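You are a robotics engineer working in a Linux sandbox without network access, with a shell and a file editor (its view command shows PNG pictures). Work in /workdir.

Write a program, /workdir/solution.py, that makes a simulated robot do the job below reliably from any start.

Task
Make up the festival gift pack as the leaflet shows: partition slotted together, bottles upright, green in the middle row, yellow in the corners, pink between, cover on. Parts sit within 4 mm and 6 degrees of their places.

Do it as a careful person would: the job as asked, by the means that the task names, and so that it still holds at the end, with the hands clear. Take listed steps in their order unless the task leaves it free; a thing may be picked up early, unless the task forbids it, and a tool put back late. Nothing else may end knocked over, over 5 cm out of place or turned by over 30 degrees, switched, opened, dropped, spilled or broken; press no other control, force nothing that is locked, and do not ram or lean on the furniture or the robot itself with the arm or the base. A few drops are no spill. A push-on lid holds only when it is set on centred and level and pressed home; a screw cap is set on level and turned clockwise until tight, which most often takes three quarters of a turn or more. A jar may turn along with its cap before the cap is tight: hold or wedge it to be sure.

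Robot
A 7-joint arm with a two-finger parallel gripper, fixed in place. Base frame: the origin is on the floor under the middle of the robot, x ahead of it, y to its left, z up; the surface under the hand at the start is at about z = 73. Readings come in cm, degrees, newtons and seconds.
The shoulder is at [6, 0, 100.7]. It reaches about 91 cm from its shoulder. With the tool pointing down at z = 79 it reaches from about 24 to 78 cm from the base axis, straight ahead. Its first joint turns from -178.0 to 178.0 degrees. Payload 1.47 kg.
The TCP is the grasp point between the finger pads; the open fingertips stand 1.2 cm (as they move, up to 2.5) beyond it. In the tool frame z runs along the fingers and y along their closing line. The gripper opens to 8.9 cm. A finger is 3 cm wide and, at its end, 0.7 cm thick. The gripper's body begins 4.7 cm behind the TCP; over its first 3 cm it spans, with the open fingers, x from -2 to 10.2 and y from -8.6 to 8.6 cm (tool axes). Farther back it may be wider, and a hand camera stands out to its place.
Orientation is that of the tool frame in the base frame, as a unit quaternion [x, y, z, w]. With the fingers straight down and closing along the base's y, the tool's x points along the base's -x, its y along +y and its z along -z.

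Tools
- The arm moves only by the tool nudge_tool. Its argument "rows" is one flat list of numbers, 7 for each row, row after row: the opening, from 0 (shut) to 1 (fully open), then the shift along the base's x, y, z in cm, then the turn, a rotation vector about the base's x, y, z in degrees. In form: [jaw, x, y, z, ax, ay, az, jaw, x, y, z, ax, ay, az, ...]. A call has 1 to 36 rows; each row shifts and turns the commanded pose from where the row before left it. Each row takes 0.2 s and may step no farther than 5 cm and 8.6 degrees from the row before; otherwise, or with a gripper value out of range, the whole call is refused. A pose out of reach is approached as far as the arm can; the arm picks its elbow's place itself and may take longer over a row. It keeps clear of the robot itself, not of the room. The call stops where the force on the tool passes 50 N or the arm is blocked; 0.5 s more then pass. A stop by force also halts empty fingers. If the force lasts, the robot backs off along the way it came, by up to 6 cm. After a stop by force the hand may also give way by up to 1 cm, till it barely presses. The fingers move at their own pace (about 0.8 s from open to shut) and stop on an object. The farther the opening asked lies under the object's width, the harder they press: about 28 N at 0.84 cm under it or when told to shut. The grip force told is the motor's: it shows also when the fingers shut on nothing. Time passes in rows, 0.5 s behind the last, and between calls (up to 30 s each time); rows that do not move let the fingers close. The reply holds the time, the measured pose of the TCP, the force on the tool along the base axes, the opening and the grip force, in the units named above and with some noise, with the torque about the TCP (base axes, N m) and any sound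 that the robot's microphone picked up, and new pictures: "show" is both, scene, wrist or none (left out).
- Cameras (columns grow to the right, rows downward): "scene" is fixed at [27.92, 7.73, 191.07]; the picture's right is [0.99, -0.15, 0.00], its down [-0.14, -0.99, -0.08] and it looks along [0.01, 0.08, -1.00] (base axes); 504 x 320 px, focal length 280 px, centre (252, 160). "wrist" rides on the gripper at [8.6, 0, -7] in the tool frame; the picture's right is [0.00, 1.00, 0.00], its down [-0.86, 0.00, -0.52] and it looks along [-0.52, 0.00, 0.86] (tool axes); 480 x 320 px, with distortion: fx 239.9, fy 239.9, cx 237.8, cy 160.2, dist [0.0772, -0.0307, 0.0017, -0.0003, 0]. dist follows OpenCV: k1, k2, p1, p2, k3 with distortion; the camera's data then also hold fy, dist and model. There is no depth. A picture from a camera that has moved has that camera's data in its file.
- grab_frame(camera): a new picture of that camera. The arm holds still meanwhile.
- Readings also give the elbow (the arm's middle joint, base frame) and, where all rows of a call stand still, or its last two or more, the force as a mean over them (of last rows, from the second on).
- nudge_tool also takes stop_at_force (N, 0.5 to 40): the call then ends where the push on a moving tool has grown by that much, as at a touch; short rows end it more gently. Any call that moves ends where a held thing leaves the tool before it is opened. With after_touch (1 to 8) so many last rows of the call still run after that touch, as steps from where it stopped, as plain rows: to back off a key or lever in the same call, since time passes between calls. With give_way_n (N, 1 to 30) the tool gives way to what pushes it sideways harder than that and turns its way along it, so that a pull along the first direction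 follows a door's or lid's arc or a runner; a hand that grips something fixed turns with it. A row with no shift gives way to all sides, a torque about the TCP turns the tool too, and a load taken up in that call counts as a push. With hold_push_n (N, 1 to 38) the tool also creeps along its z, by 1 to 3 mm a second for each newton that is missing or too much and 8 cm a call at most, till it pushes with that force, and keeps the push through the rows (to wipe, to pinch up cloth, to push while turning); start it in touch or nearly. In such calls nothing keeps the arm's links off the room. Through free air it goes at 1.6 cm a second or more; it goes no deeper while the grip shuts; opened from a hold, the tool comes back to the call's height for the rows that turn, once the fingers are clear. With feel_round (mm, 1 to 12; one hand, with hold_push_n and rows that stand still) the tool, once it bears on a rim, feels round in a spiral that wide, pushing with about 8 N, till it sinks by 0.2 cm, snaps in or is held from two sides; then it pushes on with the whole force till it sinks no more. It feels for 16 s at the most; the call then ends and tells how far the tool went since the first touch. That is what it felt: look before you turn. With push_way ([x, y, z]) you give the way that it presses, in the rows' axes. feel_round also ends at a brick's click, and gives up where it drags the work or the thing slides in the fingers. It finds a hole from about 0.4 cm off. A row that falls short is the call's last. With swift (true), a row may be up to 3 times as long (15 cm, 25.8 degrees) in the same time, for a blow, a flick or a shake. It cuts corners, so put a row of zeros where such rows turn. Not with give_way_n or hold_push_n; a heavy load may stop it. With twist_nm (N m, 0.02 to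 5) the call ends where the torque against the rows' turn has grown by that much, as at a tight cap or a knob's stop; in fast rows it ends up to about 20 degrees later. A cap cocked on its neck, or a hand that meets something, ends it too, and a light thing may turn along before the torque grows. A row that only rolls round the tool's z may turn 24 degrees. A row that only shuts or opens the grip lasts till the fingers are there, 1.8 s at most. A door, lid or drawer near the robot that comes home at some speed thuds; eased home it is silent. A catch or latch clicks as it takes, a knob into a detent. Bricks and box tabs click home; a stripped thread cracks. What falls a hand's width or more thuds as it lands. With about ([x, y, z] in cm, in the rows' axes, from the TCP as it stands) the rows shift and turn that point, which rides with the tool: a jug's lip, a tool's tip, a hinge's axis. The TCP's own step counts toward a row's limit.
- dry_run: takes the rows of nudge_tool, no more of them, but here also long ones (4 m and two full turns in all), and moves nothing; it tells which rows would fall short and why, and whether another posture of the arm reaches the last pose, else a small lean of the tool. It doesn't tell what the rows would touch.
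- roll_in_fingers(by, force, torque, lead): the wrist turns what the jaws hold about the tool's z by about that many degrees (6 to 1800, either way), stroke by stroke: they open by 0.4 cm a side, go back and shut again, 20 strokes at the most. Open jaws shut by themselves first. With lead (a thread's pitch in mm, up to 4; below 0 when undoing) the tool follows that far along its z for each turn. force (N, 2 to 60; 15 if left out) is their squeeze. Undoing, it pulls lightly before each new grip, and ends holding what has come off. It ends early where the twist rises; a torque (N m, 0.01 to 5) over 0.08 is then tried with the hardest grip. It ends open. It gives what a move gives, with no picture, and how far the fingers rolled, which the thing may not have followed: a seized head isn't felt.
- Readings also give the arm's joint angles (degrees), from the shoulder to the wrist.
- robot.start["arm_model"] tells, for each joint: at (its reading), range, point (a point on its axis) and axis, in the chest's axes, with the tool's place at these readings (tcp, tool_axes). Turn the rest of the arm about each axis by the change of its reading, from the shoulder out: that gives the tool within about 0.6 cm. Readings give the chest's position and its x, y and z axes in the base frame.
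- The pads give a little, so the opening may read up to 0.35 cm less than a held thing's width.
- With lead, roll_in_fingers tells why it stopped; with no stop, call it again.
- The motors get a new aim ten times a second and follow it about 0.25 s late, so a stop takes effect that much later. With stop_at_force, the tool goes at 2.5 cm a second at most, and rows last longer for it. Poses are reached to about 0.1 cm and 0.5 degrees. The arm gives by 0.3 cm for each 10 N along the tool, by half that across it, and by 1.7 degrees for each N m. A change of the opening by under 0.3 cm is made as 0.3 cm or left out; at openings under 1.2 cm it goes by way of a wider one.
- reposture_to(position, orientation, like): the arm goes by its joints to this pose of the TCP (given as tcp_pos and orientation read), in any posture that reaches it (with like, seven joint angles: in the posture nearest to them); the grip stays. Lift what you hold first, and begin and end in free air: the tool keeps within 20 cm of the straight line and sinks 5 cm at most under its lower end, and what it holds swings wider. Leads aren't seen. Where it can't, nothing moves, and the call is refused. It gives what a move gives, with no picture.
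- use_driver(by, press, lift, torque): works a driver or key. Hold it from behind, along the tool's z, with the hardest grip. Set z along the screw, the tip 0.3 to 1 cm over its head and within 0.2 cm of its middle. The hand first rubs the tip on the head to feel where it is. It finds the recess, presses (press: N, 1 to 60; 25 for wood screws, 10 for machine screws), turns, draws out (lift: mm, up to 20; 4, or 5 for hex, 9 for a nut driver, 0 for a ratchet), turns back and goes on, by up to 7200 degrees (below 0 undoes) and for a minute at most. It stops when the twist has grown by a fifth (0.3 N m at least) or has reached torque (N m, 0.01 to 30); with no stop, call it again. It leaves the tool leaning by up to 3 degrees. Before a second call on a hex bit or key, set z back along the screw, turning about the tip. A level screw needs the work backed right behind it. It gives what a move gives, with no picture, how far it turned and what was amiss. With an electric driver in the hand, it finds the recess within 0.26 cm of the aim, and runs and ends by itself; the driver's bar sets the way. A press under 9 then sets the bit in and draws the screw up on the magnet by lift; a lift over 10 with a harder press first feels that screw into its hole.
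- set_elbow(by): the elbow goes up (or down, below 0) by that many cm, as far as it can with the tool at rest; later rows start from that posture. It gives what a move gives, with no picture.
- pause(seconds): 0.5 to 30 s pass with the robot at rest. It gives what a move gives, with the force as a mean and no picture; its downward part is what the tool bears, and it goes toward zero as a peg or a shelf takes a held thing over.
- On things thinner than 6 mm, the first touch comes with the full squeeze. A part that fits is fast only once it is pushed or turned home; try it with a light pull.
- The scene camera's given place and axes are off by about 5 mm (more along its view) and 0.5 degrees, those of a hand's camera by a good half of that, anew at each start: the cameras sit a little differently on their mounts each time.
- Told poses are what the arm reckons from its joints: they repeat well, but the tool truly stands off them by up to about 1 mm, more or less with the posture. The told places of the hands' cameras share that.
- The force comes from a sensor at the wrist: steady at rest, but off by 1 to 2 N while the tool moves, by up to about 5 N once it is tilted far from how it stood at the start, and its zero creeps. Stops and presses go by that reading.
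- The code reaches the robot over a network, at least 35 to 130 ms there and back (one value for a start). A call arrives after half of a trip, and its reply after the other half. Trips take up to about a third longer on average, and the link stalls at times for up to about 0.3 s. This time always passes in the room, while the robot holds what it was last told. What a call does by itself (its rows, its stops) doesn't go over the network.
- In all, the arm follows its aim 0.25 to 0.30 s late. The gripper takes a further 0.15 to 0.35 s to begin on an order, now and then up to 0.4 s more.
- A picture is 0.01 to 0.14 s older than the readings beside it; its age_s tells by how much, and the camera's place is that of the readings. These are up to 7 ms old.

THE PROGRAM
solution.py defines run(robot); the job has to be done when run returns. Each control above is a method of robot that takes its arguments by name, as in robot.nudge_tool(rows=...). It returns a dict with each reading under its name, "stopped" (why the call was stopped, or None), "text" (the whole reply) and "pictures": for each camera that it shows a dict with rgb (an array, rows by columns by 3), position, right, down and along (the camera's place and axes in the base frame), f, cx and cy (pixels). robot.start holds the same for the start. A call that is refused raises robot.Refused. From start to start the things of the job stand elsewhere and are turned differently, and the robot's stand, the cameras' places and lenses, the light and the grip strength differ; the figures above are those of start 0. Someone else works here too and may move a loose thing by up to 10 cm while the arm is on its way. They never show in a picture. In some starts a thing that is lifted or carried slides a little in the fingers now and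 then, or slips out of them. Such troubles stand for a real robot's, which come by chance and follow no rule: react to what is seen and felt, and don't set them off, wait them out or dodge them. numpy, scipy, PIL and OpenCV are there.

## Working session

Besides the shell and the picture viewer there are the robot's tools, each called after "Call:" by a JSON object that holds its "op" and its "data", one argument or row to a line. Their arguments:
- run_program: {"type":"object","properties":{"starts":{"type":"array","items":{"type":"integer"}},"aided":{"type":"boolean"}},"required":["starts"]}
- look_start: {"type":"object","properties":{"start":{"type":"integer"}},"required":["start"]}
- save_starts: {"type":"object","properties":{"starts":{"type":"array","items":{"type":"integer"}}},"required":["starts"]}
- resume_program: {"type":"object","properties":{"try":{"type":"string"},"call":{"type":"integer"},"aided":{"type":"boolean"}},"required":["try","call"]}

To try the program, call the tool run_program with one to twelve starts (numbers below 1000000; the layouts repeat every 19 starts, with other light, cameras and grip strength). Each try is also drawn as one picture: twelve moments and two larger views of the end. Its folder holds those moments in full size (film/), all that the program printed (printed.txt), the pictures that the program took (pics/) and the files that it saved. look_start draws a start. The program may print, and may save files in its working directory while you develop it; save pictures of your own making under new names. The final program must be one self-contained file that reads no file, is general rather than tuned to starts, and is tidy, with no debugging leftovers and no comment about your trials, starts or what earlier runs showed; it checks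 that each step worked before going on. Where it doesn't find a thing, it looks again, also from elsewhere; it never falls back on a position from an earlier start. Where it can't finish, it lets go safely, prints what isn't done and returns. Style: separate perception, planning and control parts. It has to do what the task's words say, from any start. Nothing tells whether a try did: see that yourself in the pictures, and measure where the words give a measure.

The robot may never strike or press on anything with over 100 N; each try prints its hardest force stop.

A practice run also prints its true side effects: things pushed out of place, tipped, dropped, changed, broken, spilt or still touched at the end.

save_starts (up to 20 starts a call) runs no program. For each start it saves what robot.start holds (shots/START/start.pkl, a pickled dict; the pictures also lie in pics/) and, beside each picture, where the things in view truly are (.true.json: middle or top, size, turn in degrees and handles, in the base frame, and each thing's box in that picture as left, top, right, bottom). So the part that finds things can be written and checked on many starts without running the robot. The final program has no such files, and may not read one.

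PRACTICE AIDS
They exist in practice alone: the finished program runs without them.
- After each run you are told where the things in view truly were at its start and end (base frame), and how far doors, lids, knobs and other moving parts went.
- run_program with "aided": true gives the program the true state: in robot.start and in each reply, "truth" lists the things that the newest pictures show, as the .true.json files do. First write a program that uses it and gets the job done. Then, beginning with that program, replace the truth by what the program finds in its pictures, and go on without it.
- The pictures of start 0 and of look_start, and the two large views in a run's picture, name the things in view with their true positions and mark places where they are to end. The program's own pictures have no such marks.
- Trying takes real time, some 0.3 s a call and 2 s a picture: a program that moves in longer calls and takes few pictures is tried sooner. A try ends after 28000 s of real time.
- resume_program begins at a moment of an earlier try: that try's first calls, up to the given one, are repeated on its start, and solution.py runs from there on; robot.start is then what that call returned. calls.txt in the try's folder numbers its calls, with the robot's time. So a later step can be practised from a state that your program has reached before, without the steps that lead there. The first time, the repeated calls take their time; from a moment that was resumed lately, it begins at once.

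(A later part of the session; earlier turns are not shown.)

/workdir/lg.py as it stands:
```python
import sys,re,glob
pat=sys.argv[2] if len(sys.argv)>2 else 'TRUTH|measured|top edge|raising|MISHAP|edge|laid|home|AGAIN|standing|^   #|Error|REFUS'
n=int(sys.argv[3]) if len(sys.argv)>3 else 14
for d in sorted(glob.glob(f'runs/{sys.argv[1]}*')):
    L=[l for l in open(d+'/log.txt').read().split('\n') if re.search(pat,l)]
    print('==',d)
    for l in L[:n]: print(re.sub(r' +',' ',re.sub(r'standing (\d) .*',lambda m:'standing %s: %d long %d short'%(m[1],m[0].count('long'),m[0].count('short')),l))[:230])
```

```bash
cd /workdir && for s in 1 6 12 11; do python lg.py 027_start$s"_" >/dev/null; echo == $s; grep -E "TRUTH \(\(|edge|SLIDE|SHIFT|^   #" runs/027_start$s/log.txt | tail -n +2 | sed -E 's/ +/ /g; s/Grip\(//; s/np.float64//g; s/, aside.*//' | cut -c1-170 | head -20; done
```

```text
== 1
#130 TRUTH ((short (1.90 63.80 76.80) -43.00 11))
#177 TRUTH ((short (-3.80 60.70 73.10) -45.00 90))
#197 SLIDE [ 0.32 -1.16 0. ] turn=180, lean=0, depth=-0.8, opening=0.0, along=(0.0)
#210 TRUTH ((short (-3.50 59.80 73.10) -45.00 90))
#230 edge touch True 16 -1.36 [ 0.12 -0.08 -0.31] (0.00 0.01 -0.01) [-0.4 -0.9 0.6]
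#231 edges 0.00 [-1.16 -2.22 4.95]
#232 SLIDE [0. 0. 0.] turn=180, lean=0, depth=-0.8, opening=0.0, along=(0.0)
== 6
#107 SHIFT COVER 4.10
#124 TRUTH ((long (26.70 51.70 73.10) -132.00 90))
#140 SLIDE [2.86 0.91 0. ] turn=0, lean=0, depth=-0.8, opening=0.0, along=(0.0)
#153 TRUTH ((long (29.10 52.50 73.10) -132.00 90))
#174 edge touch True 8 -7.56 [ 0.17 0.03 -0.29] (-0.02 0.02 0.02) [0.1 0.2 0.5]
#175 edges 0.00 [ 1.51 -1.98 5.04]
#176 SLIDE [5.4 5.9 0. ] turn=0, lean=0, depth=-0.8, opening=0.0, along=(0.0)
#189 TRUTH ((long (26.90 54.80 73.10) -133.00 90))
#205 SLIDE [7.65 2.34 0. ] turn=180, lean=0, depth=-0.8, opening=0.0, along=(0.0)
#218 TRUTH ((long (33.20 56.80 73.10) -133.00 90))
#239 edge touch True 0 0.00 [0.03 0.1 0.3 ] (0.01 -0.08 0.00) [-0.5 -0.5 0.7]
#240 edges 0.00 [-0.08 -1.19 6.99]
#241 SLIDE [5.43 5.87 0. ] turn=0, lean=0, depth=-0.8, opening=0.0, along=(0.0)
#254 TRUTH ((long (30.80 59.60 73.10) -133.00 90))
#275 edge touch True 8 7.56 [ 0.14 -0.03 0.1 ] (0.02 0.02 0.01) [0.3 0. 0.8]
 #276 t=741.2 [35.65, 65.17, 75.85] gap 0.0 stop=stopped in row 1: the force on the tool passed its limit at []
 #277 t=742.3 [35.65, 65.12, 79.4] gap 0.0 stop=stopped in row 3: the held thing left the tool; the commande []
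== 12
 #90 t=225.5 [31.23, 51.7, 94.91] gap 0.8 stop= ['heard: thud']
#99 TRUTH ((long (29.50 60.60 73.60) -148.00 96))
#121 SHIFT COVER 5.45
#138 TRUTH ((long (29.50 60.60 73.60) -148.00 96))
#158 edge touch True 0 9.45 [-0.03 0.01 0.15] (0.00 -0.09 -0.01) [-0.7 0. 0.2]
#159 edges 0.00 [ 0.41 -0.79 3.01]
#160 SLIDE [2. 0.06 0. ] turn=180, lean=0, depth=-0.8, opening=0.0, along=(0.0)
#173 TRUTH ((long (29.60 62.60 73.10) -137.00 90))
#188 SLIDE [7.8 1.78 0. ] turn=180, lean=0, depth=-0.8, opening=0.0, along=(0.0)
#201 TRUTH ((long (36.50 64.30 73.10) -137.00 90))
#221 edge touch True 0 3.78 [ 0.04 0.02 -0.11] (0.14 -0.04 0.01) [-0.2 -1.2 0.6]
#222 edges 0.00 [-1.08 0.64 2.66]
#223 SLIDE [4.38 1.03 0. ] turn=0, lean=8, depth=-0.8, opening=0.0, along=(0.0)
#236 TRUTH ((long (39.30 62.90 73.10) -159.00 90))
#263 edge touch True 24 7.56 [ 0.19 0. -0.47] (0.14 -0.03 0.05) [-0.3 -1.2 0.6]
 #264 t=734.5 [45.15, 65.5, 76.07] gap 0.0 stop=stopped in row 1: the held thing left the tool; the commande []
 #265 t=735.5 [45.11, 65.46, 79.5] gap 0.0 stop=stopped in row 3: the held thing left the tool; the commande []
== 11
#36 TRUTH ((long (15.90 46.80 77.80) -44.00 15))
#115 TRUTH ((long (15.40 52.30 78.40) -43.00 20))
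#131 SHIFT COVER 5.36
#148 TRUTH ((long (15.30 52.30 78.40) -43.00 18))
#210 TRUTH ((short (6.00 42.50 74.50) -43.00 116))
#231 edge touch True 0 0.00 [ 0.09 0.1 -0.06] (0.05 -0.01 0.03) [ 0.3 -0.4 0.3]
#232 edges 0.00 [-0.42 -1.82 2.97]
#233 SLIDE [ 1.3 -4.31 0. ] turn=270, lean=0, depth=-0.8, opening=0.0, along=(0.0)
#246 TRUTH ((short (6.80 43.50 74.70) -43.00 122))
#267 edge touch True 0 0.00 [ 0.1 0.13 -0.16] (0.08 -0.03 0.03) [ 0.3 -0.4 -0.3]
#268 edges 0.00 [-0.15 -1.2 1.84]
#269 SLIDE [-2.06 -2.18 0. ] turn=270, lean=0, depth=-0.8, opening=0.0, along=(0.0)
#282 TRUTH ((short (7.20 44.00 74.80) -43.00 125))
#303 edge touch True 0 0.00 [-0.02 -0.19 -0.53] (0.10 -0.04 0.00) [-0.1 -0.1 -0.2]
#304 edges 0.00 [-0.04 -0.31 -0.42]
#305 SLIDE [-1.04 -4.38 0. ] turn=270, lean=0, depth=-0.8, opening=0.0, along=(0.0)
#318 TRUTH ((short (7.10 43.70 74.70) -43.00 123))
#339 edge touch True 0 0.00 [ 0.01 -0.13 -0.45] (0.12 -0.06 0.04) [ 0.2 -0.6 -0.1]
#340 edges 0.00 [-0.12 -0.54 -0.5 ]
#341 SLIDE [-1.03 -4.38 0. ] turn=270, lean=0, depth=-0.8, opening=0.0, along=(0.0)
```

```bash
cd /workdir && grep -E "TRUTH \(\(|edge|SLIDE|SHIFT|^   #|raising|gripped|laid|measured|standing|CENTRE" runs/027_start3/log.txt | sed -E 's/ +/ /g; s/Grip\(//; s/np.float64//g' | cut -c1-200 | head -22
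```

```text
#25 gripped 0.29 [ 0.43 -0. 0.85]
#35 TRUTH ((long (7.50 71.10 78.00) -39.00 28))
#44 standing 2 short short short
#51 measured 0.53 27.43 [ 7.48 71.05 77.88] <[ 8.33 72.14 80.54] yaw 141.1 tilt 27.4> [[ 8.35 72.17 80.62] yaw 141.3 tilt 27.4 sup 0.98 n 450 sd [0. 0.01 0.01 0. 0.14 0.11]]
#51 SHIFT COVER 5.67
#56 gripped 3.46 [-0.76 0.01 3.5 ]
#56 CENTRE [-4.42 3.55 -0. ]
#68 TRUTH ((long (7.50 71.10 78.00) -39.00 29))
#77 standing 2 short short short
#84 measured 0.56 27.70 [ 7.49 71.1 77.83] <[ 8.35 72.19 80.49] yaw 141.1 tilt 27.7> [[ 8.37 72.22 80.64] yaw 141.0 tilt 27.7 sup 0.98 n 450 sd [0. 0.01 0.01 0. 0.13 0.1 ]]
#84 raising <[ 8.41 72.19 80.64] yaw 141.0 tilt 27.7> 27.70 lean 24 depth 1.70 askew -27.70 along -7.56 2.16
#89 gripped 1.08 [7.39 0.73 4.13]
 #90 t=231.6 [14.84, 66.46, 94.52] gap 0.61 stop=stopped in row 11: the held thing left the tool; the command []
#90 MISHAP the arm was stopped: stopped in row 11: the held thing left the tool; the commanded pose is now the measured one
#102 TRUTH ((long (8.00 71.40 78.30) -39.00 9))
#111 standing 2 short short short
#118 measured 0.20 -5.67 [ 8.03 71.77 77.86] <[ 8.05 72.13 80.84] yaw -39.3 tilt 7.0> [[ 7.95 72.05 81.23] yaw -40.3 tilt 6.6 sup 0.31 n 127 sd [0. 0.01 0.04 0. 0.32 0.1 ]]
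#145 TRUTH ((long (8.00 71.40 78.30) -39.00 9))
#154 standing 2 short short short
#161 measured 0.16 -4.83 [ 7.96 71.81 77.68] <[ 8.02 72.1 80.67] yaw -39.0 tilt 5.5> [[ 7.94 72. 80.62] yaw -39.6 tilt 5.4 sup 0.30 n 142 sd [0. 0.01 0.04 0. 0.35 0.12]]
#197 TRUTH ((long (8.00 71.40 78.30) -39.00 9))
#206 standing 2 short short short
```

```bash
cd /workdir; ls; wc -l src/*.py; cat build.sh; cat ed.py
```

```text
L.py
build.sh
cl.py
crop.py
dbg.py
e1.py
e2.py
e3.py
e4.py
e5.py
ed.py
endcheck.py
final.py
g1.py
g2.py
g3.py
lg.py
mont.py
moved.py
moves.py
per.py
pics
proto.py
rep.py
runs
sheet.py
shots
show.py
solution.py
src
src_v1
src_v2
src_v3a
src_v3pre
start0
t0.py
t1.py
t2.py
t20.py
t21.py
t22.py
t23.py
t24.py
t25.py
t26.py
t27.py
t28.py
t29.py
t3.py
t30.py
t31.py
t32.py
t33.py
t34.py
t4.py
t40.py
t41.py
t42.py
t5.py
t50.py
t51.py
t52.py
t53.py
t54.py
t55.py
t56.py
t57.py
t58.py
t6.py
t7.py
t8.py
t9.py
v
x0.npy
x1.npy
xlib.py
   161 src/a_head.py
   545 src/b_see.py
   167 src/b_stray.py
   420 src/c_plan.py
   719 src/d_ctl.py
     9 src/x_exp.py
    34 src/y_drop.py
    38 src/z_dev.py
  2093 total
#!/bin/bash
# dev build: solution.py with logging.  "./build.sh final": the clean program.  "./build.sh drop SEED [extra.py]": drops parts on purpose
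cd /workdir; cat src/a_head.py src/b_see.py src/b_stray.py src/c_plan.py src/d_ctl.py > /tmp/all.py
grep -v '^ *note(' /tmp/all.py > final.py
(cat /tmp/all.py; printf '\n\ndef note(*words):\n    pass\n') > per.py
if [ "$1" = final ]; then cp final.py solution.py
elif [ "$1" = drop ]; then (cat /tmp/all.py src/y_drop.py $3; echo "SEED = $2"; cat src/z_dev.py) > solution.py
else cat /tmp/all.py src/z_dev.py > solution.py; fi
python -c "import solution, final, per"
def sub(path, old, new):
    s=open(path).read(); assert s.count(old)==1,(old,s.count(old)); open(path,'w').write(s.replace(old,new))
def span(path, a, b, new):
    s=open(path).read(); assert s.count(a)==1,(a,s.count(a)); i=s.index(a); j=s.index(b,i); open(path,'w').write(s[:i]+new+s[j:])
A='src/a_head.py'; B='src/b_see.py'; C='src/c_plan.py'; D='src/d_ctl.py'
```

```bash
cd /workdir; cat src/a_head.py; cat src/c_plan.py
```

```text
"""Makes up the festival gift pack: partition, twelve bottles, cover.

Lengths are in cm, angles in degrees, forces in N. A pose is a 4 x 4 matrix in
the base frame. A part's own frame sits in the middle of its top face, with x
along its length and z up.
"""
import contextlib
import functools
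import itertools
import math
from dataclasses import dataclass, replace

import cv2
import numpy as np
from scipy.ndimage import gaussian_filter1d, map_coordinates
from scipy.optimize import least_squares
from scipy.spatial.transform import Rotation

# =============================================================================
# The parts and the hand
# =============================================================================
TABLE_Z = 73.0                  # first guess; the base gives the true height
BOARD = 0.8                     # thickness of the boards that the parts wait on
BOARD_HALF = (13.0, 15.0)       # of the board with the rack and the cover
RACK_ON_BOARD = 9.4             # from its middle, toward the table's edge
COMB = 1.5                      # height of the rack's teeth

BASE_HEIGHT = 6.0               # the base's frame is level with its gold lip
BASE_DEPTH = 5.2
LIP_HALF = (10.45, 7.8)
LIP_SECTION = np.array([[0, 0], [0, -1.0], [0.3, 0], [0.6, -0.45], [0.6, -1.0]])
LEDGE_DEPTH = 1.0               # the cover stands on the ledge round the lip
PITCH = 5.3                     # from cell to cell

STRIP_HEIGHT = 6.0
STRIP_THICKNESS = 0.3
STRIP_SPACING = 2.3             # in the rack
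STRIP_TOPS = {                  # the stretches of each strip's upper edge
    'long': [(-10.25, -5.8), (-4.8, -0.5), (0.5, 4.8), (5.8, 10.25)],
    'short': [(-7.55, 7.55)],
}
STRIP_LENGTH = {'long': 20.7, 'short': 15.4}
STRIP_SLOTS = {                 # their middles, along the strip and up from its centre
    'long': [(-PITCH, 1.5), (0, 1.5), (PITCH, 1.5)],
    'short': [(-PITCH / 2, -1.5), (PITCH / 2, -1.5)],
}

BOTTLE_COUNT = 12
BOTTLE_HEIGHT = 12.4
CAP_RADIUS = 1.41               # at the rim of its top
CAP_ROUNDING = 0.1              # how far that rim lies under the top
BOTTLE_PROFILE = ([0, 1.8, 2.2, 5.0, BOTTLE_HEIGHT], [1.5, 1.5, 1.3, 2.25, 2.25])
COLOURS = ('green', 'pink', 'yellow')

COVER_HEIGHT = 9.0
COVER_HALF = (11.45, 8.8)
RIBBON_HALF_WIDTH = 1.1
KNOB_RADIUS = 1.85

FULL_GAP = 8.88
FINGER_HALF_WIDTH = 1.5
FINGER_PROFILE = ([0, 0.85, 0.9, 4.3, 7.1],             # distances from its tip,
                  [0.75, 0.75, 1.42, 1.42, 4.4],        # its thickness there
                  [FINGER_HALF_WIDTH] * 2 + [1.0] * 3)  # and half its width
FINGERTIP = 2.45                # how far nearly shut fingers reach beyond the TCP


# =============================================================================
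# Geometry
# =============================================================================
def frame(position=(0, 0, 0), yaw=0.0, turn=None):
    """The pose at a position, turned by yaw about z or by a Rotation."""
    pose = np.eye(4)
    if turn is None:
        turn = Rotation.from_euler('z', yaw, degrees=True)
    pose[:3, :3] = turn.as_matrix()
    pose[:3, 3] = position
    return pose


def small_move(six):
    """The pose for a shift and a rotation vector."""
    return frame(six[:3], turn=Rotation.from_rotvec(six[3:], degrees=True))


def small_moves(sixes):
    """The poses for an array of shifts and rotation vectors."""
    poses = np.tile(np.eye(4), (len(sixes), 1, 1))
    poses[:, :3, :3] = Rotation.from_rotvec(sixes[:, 3:], degrees=True).as_matrix()
    poses[:, :3, 3] = sixes[:, :3]
    return poses


def rolled(angle):
    """The turn about x."""
    return small_move((0, 0, 0, angle, 0, 0))


def shifted(pose, shift):
    """The pose moved along the base's axes."""
    return frame(shift) @ pose


def raised(pose, height):
    return shifted(pose, (0, 0, height))


def inverse(pose):
    return np.linalg.inv(pose)


def transform(pose, points):
    return np.asarray(points, float) @ pose[:3, :3].T + pose[:3, 3]


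def rotation_of(pose):
    return Rotation.from_matrix(pose[:3, :3])


def yaw_of(pose):
    """The yaw, taken from the y axis so that a lean about y doesn't change it."""
    return math.degrees(math.atan2(-pose[0, 1], pose[1, 1]))


def yaw_along(pose):
    """The yaw, taken from the x axis so that a roll about x doesn't change it."""
    return math.degrees(math.atan2(pose[1, 0], pose[0, 0]))


def tilt_of(pose):
    return math.degrees(math.acos(min(1.0, abs(pose[2, 2]))))


def roll_of(pose):
    """How far a pose is turned about its own x axis."""
    return math.degrees(math.atan2(pose[2, 1], pose[2, 2]))


def wrap(angle, period=360.0):
    return (angle + period / 2) % period - period / 2


def normalised(vectors):
    return vectors / (np.linalg.norm(vectors, axis=-1, keepdims=True) + 1e-9)


def unit(angle):
    """The level unit vector at an angle from x."""
    return np.array([math.cos(math.radians(angle)), math.sin(math.radians(angle)), 0.0])


def nearest_way_round(pose, yaw):
    """The pose of a part whose two ends are alike, named so that its yaw is nearest to the one given."""
    return pose @ frame(yaw=180 * round(wrap(yaw - yaw_of(pose)) / 180))


def apart(a, b):
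    """The level distance between two poses."""
    return float(np.linalg.norm(a[:2, 3] - b[:2, 3]))


# =============================================================================
# Planning: where the parts go
# =============================================================================
CARRY_HEIGHT = 15.0             # of a carried part's underside, over the table


@dataclass
class Handling:
    """What the hand has to know of a kind of part."""
    height: float
    width: float                # between the shut fingers
    opening: float              # to take it and to let it go, clear of its neighbours
    lift: float                 # how far it has to rise straight up from where it waits
    entry: float                # how far over its seat it can first touch the pack
    slide: float                # how far it may have slid down in the fingers unseen


STRIP = Handling(STRIP_HEIGHT, STRIP_THICKNESS, opening=0.95, lift=7.5, entry=6.0, slide=1.5)
FLAT_STRIP = Handling(STRIP_THICKNESS, STRIP_HEIGHT, opening=6.9, lift=8.0, entry=1.5, slide=1.5)
BOTTLE = Handling(BOTTLE_HEIGHT, 2.9, opening=3.8, lift=14.2, entry=6.0, slide=1.5)
COVER = Handling(COVER_HEIGHT, 3.55, opening=6.0, lift=5.0, entry=8.2, slide=0.35)


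@dataclass(eq=False)
class Place:
    """Where a part ends up, in the base's frame."""
    kind: str                   # 'long' or 'short' for a strip, a bottle's colour, or 'cover'
    pose: np.ndarray

    @property
    def handling(self):
        return STRIP if self.kind in STRIP_TOPS else BOTTLE if self.kind in COLOURS else COVER

    @property
    def name(self):
        return self.kind + (' strip' if self.handling is STRIP else ' bottle' if self.handling is BOTTLE else '')

    @property
    def drop(self):
        """From the carrying height down to the seat."""
        return CARRY_HEIGHT + self.handling.height - BASE_HEIGHT - self.pose[2, 3]


STANDING_ON_COVER = frame((0, COVER_HALF[1] - 2.0, STRIP_HEIGHT))       # a strip's pose, in the cover's frame


def lies_flat(strip):
    return 45 < abs(roll_of(strip)) < 135


def face_of(strip):
    """The frame in the middle of a lying strip, with z out of its upper face."""
    return strip @ frame((0, 0, -STRIP_HEIGHT / 2)) @ rolled(-math.copysign(90, roll_of(strip)))


def jutting_from_cover(strip):
    """The pose, in the cover's frame, in which a lying strip's upper edge juts out toward the robot."""
    return frame((0, COVER_HALF[1] + 2.2, STRIP_THICKNESS / 2)) @ rolled(-90) @ frame(yaw=180 * (roll_of(strip) > 0))


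def leaflet():
    """The places in the order in which they are filled."""
    def strips(kind, spots, yaw):
        return [Place(kind, frame((x * PITCH, y * PITCH, STRIP_HEIGHT - BASE_DEPTH), yaw)) for x, y in spots]

    def bottles(colour, columns, rows):
        return [Place(colour, frame((x * PITCH, y * PITCH, BOTTLE_HEIGHT - BASE_DEPTH))) for y in rows for x in columns]

    return (strips('long', [(0, 0.5), (0, -0.5)], 0)
            + strips('short', [(0, 0), (1, 0), (-1, 0)], 90)
            + bottles('green', (-0.5, 0.5, -1.5, 1.5), (0,))
            + bottles('pink', (-0.5, 0.5), (1, -1))
            + bottles('yellow', (-1.5, 1.5), (1, -1))
            + [Place('cover', frame((0, 0, COVER_HEIGHT - LEDGE_DEPTH)))])


# =============================================================================
# Planning: poses and paths of the hand
# =============================================================================
TRAVEL_HEIGHT = 25.0            # of the empty hand, over the table
MARGIN = 0.15                   # between the hand and what it passes
UPRIGHT_CAMERA = 29.0           # the lean at which the camera looks straight down
LEANS = range(-24, 25, 8)       # with which a strip can be held


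def hand(position, heading, lean=0.0, roll=0.0):
    """A pose of the tool with the fingers down.

    The camera looks along the heading; a lean swings the fingertips toward the camera's side, a roll sideways.
    """
    turn = Rotation.from_euler('ZXY', [heading, roll, lean], degrees=True) * Rotation.from_quat([0, 1, 0, 0])
    return frame(position, turn=turn)


def at_least(pose, z):
    return raised(pose, max(0.0, z - pose[2, 3]))


def eased(count):
    """Shares of a way, in at least count steps, that begin and end slowly."""
    t = np.linspace(0, 1, max(1, math.ceil(count)) + 1)[1:]
    return t * t * (3 - 2 * t)


def between(start, goal, shares):
    turn = (rotation_of(goal) * rotation_of(start).inv()).as_rotvec()
    return [frame(start[:3, 3] + share * (goal[:3, 3] - start[:3, 3]),
                  turn=Rotation.from_rotvec(share * turn) * rotation_of(start)) for share in shares]


def separation(start, goal):
    """The distance and the angle between two poses."""
    return (np.linalg.norm(goal[:3, 3] - start[:3, 3]),
            math.degrees((rotation_of(goal) * rotation_of(start).inv()).magnitude()))


def straight(start, goal, pace):
    """An eased straight path; pace is the mean length of a step."""
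    length, turn = separation(start, goal)
    return between(start, goal, eased(max(length / pace, turn / 5.0)))


def steady(start, goal, pace):
    """A straight path in even steps."""
    length, turn = separation(start, goal)
    count = max(1, math.ceil(max(length / pace, turn / 8.5)))
    return between(start, goal, np.arange(1, count + 1) / count)


def cheapest_first(options):
    return [option for _, option in sorted(options, key=lambda pair: pair[0])]


def holds_along(kind):
    return np.linspace(-1, 1, 11) * (STRIP_LENGTH[kind] / 2 - 0.9)


@functools.lru_cache
def hand_points(opening):
    """Points all over the fingers, the space between them and the front of the gripper's body, in the tool's frame."""
    knots, thicknesses, widths = FINGER_PROFILE
    backs = np.union1d(knots, np.arange(4.3, 7.1, 0.4))
    fingers = [(x * width, y * (opening / 2 + thickness), FINGERTIP - back)
               for back, thickness, width in zip(backs, np.interp(backs, knots, thicknesses), np.interp(backs, knots, widths))
               for x in (-1, 0, 1) for y in np.linspace(-1, 1, 25)]
    body = itertools.product((-2, 2, 6, 10.2), np.linspace(-1, 1, 7) * min(8.6, opening / 2 + 5.2), (-4.7, -7.7))
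    return np.array(fingers + list(body))


@dataclass
class Grip:
    """How the hand takes a part from above."""
    turn: float                 # the hand's heading in the part's frame
    lean: float
    depth: float                # of the middle of the fingertips, under the part's top
    opening: float
    along: float = 0.0          # from the part's middle
    aside: float = 0.0
    askew: float = 0.0          # the hand's roll about the part's x axis
    lead_in: tuple = ()         # the grips by way of which the open fingers come in

    def pose(self, part):
        tips = hand((self.along, self.aside, -self.depth), self.turn, self.lean)
        return part @ rolled(self.askew) @ tips @ frame((0, 0, -FINGERTIP))

    def way_in(self, part):
        return [grip.pose(part) for grip in (*self.lead_in, self)]

    def hover(self, part, height):
        """The pose from which the fingers set out."""
        first = (*self.lead_in, self)[0]
        return replace(first, depth=first.depth - height).pose(part)

    def held(self, part, tool):
        """The part's pose in the tool's frame, once the fingers have centred it and turned it their way."""
        held = inverse(tool) @ part @ rolled(self.askew)
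        held[1, 3] = 0.0
        return held

    def skewed(self, askew):
        """The grip with the hand rolled about a strip's upper edge, and opened so far that the strip still fits."""
        slant = (self.depth + FINGER_HALF_WIDTH * abs(math.sin(math.radians(self.lean)))) * math.tan(math.radians(askew))
        return replace(self, askew=askew, aside=self.aside - slant / 2, opening=self.opening + abs(slant))


class Obstacles:
    """Things that stand in the hand's way, each given by the pose and the half sizes of its top."""

    def __init__(self, blocks):
        self.inverses = inverse(np.array([pose for pose, _ in blocks]))
        self.halves = np.array([half for _, half in blocks])

    def gaps(self, points):
        """How far each of some points keeps from them all."""
        points = self.inverses[:, :3, :3] @ points.T + self.inverses[:, :3, 3:]
        return np.maximum((np.abs(points[:, :2]) - self.halves[..., None]).max(1), points[:, 2]).min(0)

    def room(self, pose, opening):
        return self.gaps(transform(pose, hand_points(opening))).min()

    def choose(self, grips, part):
        """The first grip that leaves the hand room enough, else the one that leaves it most; None if all collide."""
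        best, most = None, -0.03
        for grip in grips:
            if self.room(grip.pose(part), grip.opening) > most:
                poses = grip.way_in(part) + [grip.hover(part, height) for height in (1, 3, 6, 10)]
                room = min(self.room(pose, grip.opening) for pose in poses)
                if room > MARGIN:
                    return grip
                if room > most:
                    best, most = grip, room + 0.02
        return best


def freeing_shift(face, kind, obstacles, board):
    """The level shift that best gets a lying strip clear of its neighbours, without taking it off the table."""
    edges = transform(face, [(x, y, 0) for y in (-STRIP_HEIGHT / 2, STRIP_HEIGHT / 2) for x in holds_along(kind)])
    edges[:, 2] = board[2, 3] - BOARD
    options = [(0.0, np.zeros(3))]
    for length, angle in itertools.product((1.2, 2, 3, 4.5, 6, 8), range(0, 360, 30)):
        shift = length * unit(yaw_of(face) + angle)
        before, halfway, after = (obstacles.gaps(edges + share * shift) for share in (0, 0.5, 1))
        on_table = transform(inverse(board), face[:3, 3] + shift)[1] < BOARD_HALF[1] + 5
        if on_table and (np.minimum(halfway, after) > np.minimum(before, 0.3) - 0.1).all():
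            gain = np.minimum(np.reshape([after, before], (2, 2, -1)).min(1), 6).mean(1) @ [1, -1]
            options.append((0.1 * length - gain, shift))
    return cheapest_first(options)[0]


class Planner:
    """Chooses poses and paths that suit the arm."""

    def __init__(self, start, camera):
        model = start['arm_model']
        chest = np.array(start['chest position'], float)
        self.camera = camera
        self.angles = np.array(model['at'], float)
        self.axes = np.array(model['axis'], float)
        self.points = np.array(model['point'], float) + chest
        self.tool = frame(np.array(model['tcp']) + chest, turn=Rotation.from_matrix(np.transpose(model['tool_axes'])))
        self.shoulder, elbow, wrist = self.points[[1, 3, 5]]
        self.arm_length = np.linalg.norm(elbow - self.shoulder) + np.linalg.norm(wrist - elbow)
        x, y, z = transform(inverse(self.tool), wrist)
        self.wrist_back, self.wrist_side = -z, math.hypot(x, y)

    # ---- the arm's reach -----------------------------------------------------
    def bearing(self, position):
        return math.degrees(math.atan2(position[1] - self.shoulder[1], position[0] - self.shoulder[0]))

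    def radius(self, position):
        return math.hypot(*(position[:2] - self.shoulder[:2]))

    def around(self, bearing, radius, z):
        return np.array([*self.shoulder[:2], z]) + radius * unit(bearing)

    def homeward(self, position):
        """The heading at which the camera looks back at the robot and the last joint is centred."""
        return self.bearing(position) + 180

    def twist(self, pose):
        return wrap(yaw_of(pose) - self.homeward(pose[:3, 3]))

    def spare_reach(self, pose):
        """How far the arm is from being stretched out."""
        flange = transform(pose, (0, 0, -self.wrist_back)) - self.shoulder
        along = flange @ pose[:3, 2]
        across = math.sqrt(flange @ flange - along ** 2)
        return self.arm_length - math.hypot(along, across - self.wrist_side)

    def strain(self, poses):
        """How badly a set of poses suits the arm; 0 is best."""
        return max(10 * max(0.0, 4.0 - self.spare_reach(p)) + 0.03 * abs(self.twist(p))
                   + max(0.0, abs(self.twist(p)) - 120) for p in poses)

    def within_reach(self, pose):
        """The pose, drawn toward the robot as far as the arm needs."""
        while self.spare_reach(pose) < 1.5 and self.radius(pose[:3, 3]) > 35:
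            pose = shifted(pose, -unit(self.bearing(pose[:3, 3])))
        return pose

    def forward(self, angles):
        pose = self.tool
        for point, axis, change in list(zip(self.points, self.axes, angles - self.angles))[::-1]:
            pose = frame(point, turn=Rotation.from_rotvec(axis * change, degrees=True)) @ frame(-point) @ pose
        return pose

    def posture(self, pose):
        """Joint angles for a pose, with the elbow up."""
        def errors(angles):
            miss = inverse(pose) @ self.forward(angles)
            return np.r_[miss[:3, 3], 20 * rotation_of(miss).as_rotvec(), 0.05 * angles[2]]
        guess = [self.bearing(pose[:3, 3]), 10, 0, 100, 0, 70, -self.twist(pose)]
        return least_squares(errors, guess, ftol=1e-3, max_nfev=15).x

    def swing(self, start, goal, pace):
        """An eased path round the robot's axis that keeps the last joint within its range."""
        def parts(pose):
            position = pose[:3, 3]
            lean = (rotation_of(pose) * rotation_of(hand((0, 0, 0), yaw_of(pose))).inv()).as_rotvec(degrees=True)
            lean = Rotation.from_euler('z', -yaw_of(pose), degrees=True).apply(lean)
            return np.r_[self.bearing(position), self.radius(position), position[2], self.twist(pose), lean]

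        def pose_at(values):
            position = self.around(*values[:3])
            lean = frame(turn=Rotation.from_rotvec(values[4:], degrees=True))
            return frame(position, self.homeward(position) + values[3]) @ lean @ hand((0, 0, 0), 0)

        first, change = parts(start), parts(goal) - parts(start)
        length = np.linalg.norm([math.radians(change[0]) * max(first[1], first[1] + change[1]), *change[1:3]])
        turn = np.linalg.norm([change[0] + change[3], *change[4:]])
        return [pose_at(first + change * share) for share in eased(max(length / pace, turn / 5.0))]

    # ---- where to look from --------------------------------------------------
    def station(self, point, distance, heading=None, lean=UPRIGHT_CAMERA, roll=0.0):
        """The tool's pose that puts a point in the middle of the picture, as nearly as the arm can."""
        pose = hand((0, 0, 0), self.homeward(point) if heading is None else heading, lean, roll)
        return self.within_reach(shifted(pose, point - transform(pose @ self.camera.mount, (0, 0, distance))))

    def stations_round(self, point, distance, heading=None):
        """Stations for a search: straight over a point, then farther off and on all sides."""
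        turned = frame(point, self.bearing(point))
        return [self.station(transform(turned, (outward, aside, 0)), distance + farther, heading)
                for outward, aside, farther in ((0, 0, 0), (0, 7, 2), (0, -7, 2), (-9, 0, 8),
                                                (0, 15, 12), (9, 0, 12), (0, -15, 12))]

    def stations_aslant(self, point, heading=None):
        """Stations that show a point from above and aslant from four sides."""
        return [self.station(point, 30, heading, lean, roll)
                for lean, roll in ((UPRIGHT_CAMERA, 0), (22, 27), (0, 0), (22, -27), (52, 0))]

    def stations_over_base(self, over, base):
        """Stations from which the base shows past a part that is carried at the pose over."""
        eye = (over @ self.camera.mount)[:3, 3]
        heading = frame(yaw=yaw_of(over))
        shift = base[:3, 3] - transform(heading, (11 * (1 - tilt_of(over) / 35), 0, 0)) - eye
        shift[2] = max(0.0, base[2, 3] + 28 - eye[2])
        return [over] + [self.within_reach(shifted(over, shift + transform(heading, offset)))
                         for offset in ((0, 0, 0), (-6, 0, 8), (-3, 9, 8), (-3, -9, 8))]

    # ---- how to take a part and put it down ----------------------------------
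    def way_round(self, place, base, held):
        """The turn about the upright with which a held part goes into its place most easily, and the strain."""
        over = raised(base @ place.pose, place.drop)
        turns = [self.homeward(over[:3, 3]) - yaw_of(over @ inverse(held))] if place.handling is BOTTLE else [0, 180]
        return min((self.strain([over @ frame(yaw=turn) @ inverse(held)]), turn) for turn in turns)[::-1]

    def effort(self, grip, part, place, base):
        pose = grip.pose(part)
        return (0.15 * abs(grip.lean) + self.strain([pose, raised(pose, place.handling.lift)])
                + self.way_round(place, base, grip.held(part, pose))[1])

    def easiest(self, grips, part, place, base):
        return min(grips, key=lambda grip: self.effort(grip, part, place, base))

    def strip_grip(self, part, place, base, turns=(0, 180)):
        return self.easiest([Grip(turn, lean, 1.7, STRIP.opening) for turn in turns for lean in LEANS], part, place, base)

    def rack_grips(self, part, place, base):
        """Grips for a strip in the rack, best first. In some the open fingers come in askew and push it aside."""
        plain, options = self.strip_grip(part, place, base), []
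        for depth, straddle, askew, aside in itertools.product((1.7, 1.15, 0.85), (0.65, 1.15, 1.7), range(-21, 22, 7),
                                                               (0, 0.1, -0.1, 0.25, -0.25, 0.4, -0.4, 0.55, -0.55)):
            astride = replace(plain, depth=min(straddle, depth), aside=aside)
            entry = replace(astride, aside=np.clip(aside / 2, -0.2, 0.2)).skewed(askew)
            options.append((0.1 * abs(askew) + 3 * abs(aside) - depth - 0.5 * astride.depth,
                            replace(astride, depth=depth, opening=entry.opening, lead_in=(entry, astride))))
        return cheapest_first(options)

    def face_grips(self, part, kind, cover):
        """Grips over the upper edge of a fallen strip, best first."""
        options = []
        rolls = {np.clip(roll_of(part), -60, 60), *range(-60, 61, 10)}
        for turn, lean, roll in itertools.product((0, 180), LEANS, rolls):
            plain, askew = Grip(turn, lean, 1.7, STRIP.opening), roll - roll_of(part)
            if abs(askew) < 45:
                cost = 0.2 * self.effort(plain.skewed(askew), part, Place(kind, STANDING_ON_COVER), cover) + 0.1 * abs(askew)
                options += [(cost + 0.2 * abs(along) - 2 * depth + 3 * abs(aside),
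                             replace(plain, depth=depth, along=along, aside=aside).skewed(askew))
                            for along in holds_along(kind) for depth in (1.7, 1.15, 0.75) for aside in (0, 0.15, -0.15)]
        return (grip for grip in cheapest_first(options) if self.reaches(grip, part))

    def edge_grips(self, face, kind, rest):
        """Grips across the width of a lying strip that is to be laid down near the pose rest, best first."""
        grips = [Grip(turn, lean, 0.1, FLAT_STRIP.opening, along)
                 for turn in (0, 180) for lean in LEANS for along in holds_along(kind)]
        return cheapest_first([(0.5 * abs(grip.lean) + abs(grip.along) + self.strain([grip.pose(face), grip.hover(rest, 5)]), grip)
                               for grip in grips if self.reaches(grip, face)])

    def touching_grips(self, face, kind):
        """Ways to set the shut fingertips on a lying strip, best first."""
        grips = [Grip(turn, lean, -0.8, 0.0, along) for turn in range(0, 360, 90) for lean in LEANS for along in holds_along(kind)]
        return cheapest_first([(0.3 * abs(grip.lean) + abs(grip.along) + self.strain([grip.pose(face)]), grip) for grip in grips])

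    def reaches(self, grip, part):
        return min(self.spare_reach(grip.hover(part, 10)), self.spare_reach(raised(grip.pose(part), STRIP.lift))) > 0.5

    def spot_on_cover(self, cover, poses, held):
        """Of some poses on the cover, also moved along it, the one that a held part gets to most easily."""
        spots = [(0.1 * abs(x), cover @ frame((x, 0, 0)) @ pose) for pose in poses for x in (0, 4, -4)]
        return cheapest_first([(cost + self.strain([raised(spot @ inverse(held), 5)]), spot) for cost, spot in spots])[0]

    def bottle_grip(self, part, place, base):
        turn = self.homeward(part[:3, 3]) - yaw_of(part)
        return self.easiest([Grip(turn, lean, 1.9, BOTTLE.opening) for lean in range(0, 31, 6)], part, place, base)

    def cover_grip(self, part, place, base):
        """The fingers meet two of the knob's ten lobes and stay just off the top."""
        return self.easiest([Grip(turn, lean, -0.45 - FINGER_HALF_WIDTH * math.sin(math.radians(lean)), COVER.opening)
                             for turn in range(0, 360, 36) for lean in range(0, 37, 6)], part, place, base)

    def way_out(self, grip, part, place, base):
        """The corners of the way from a grip up to the carrying height; the wide cover also comes in, past the leaflet."""
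        start = grip.pose(part)
        lifted = raised(start, place.handling.lift)
        clear = self.within_reach(at_least(lifted, start[2, 3] + (base @ place.pose)[2, 3] + place.drop - part[2, 3]))
        position = clear[:3, 3]
        inward = max(0.0, self.radius(position) - self.radius(base[:3, 3]) - 4) if place.handling is COVER else 0.0
        return [start, lifted, clear, shifted(clear, -inward * unit(self.bearing(position)))]
```

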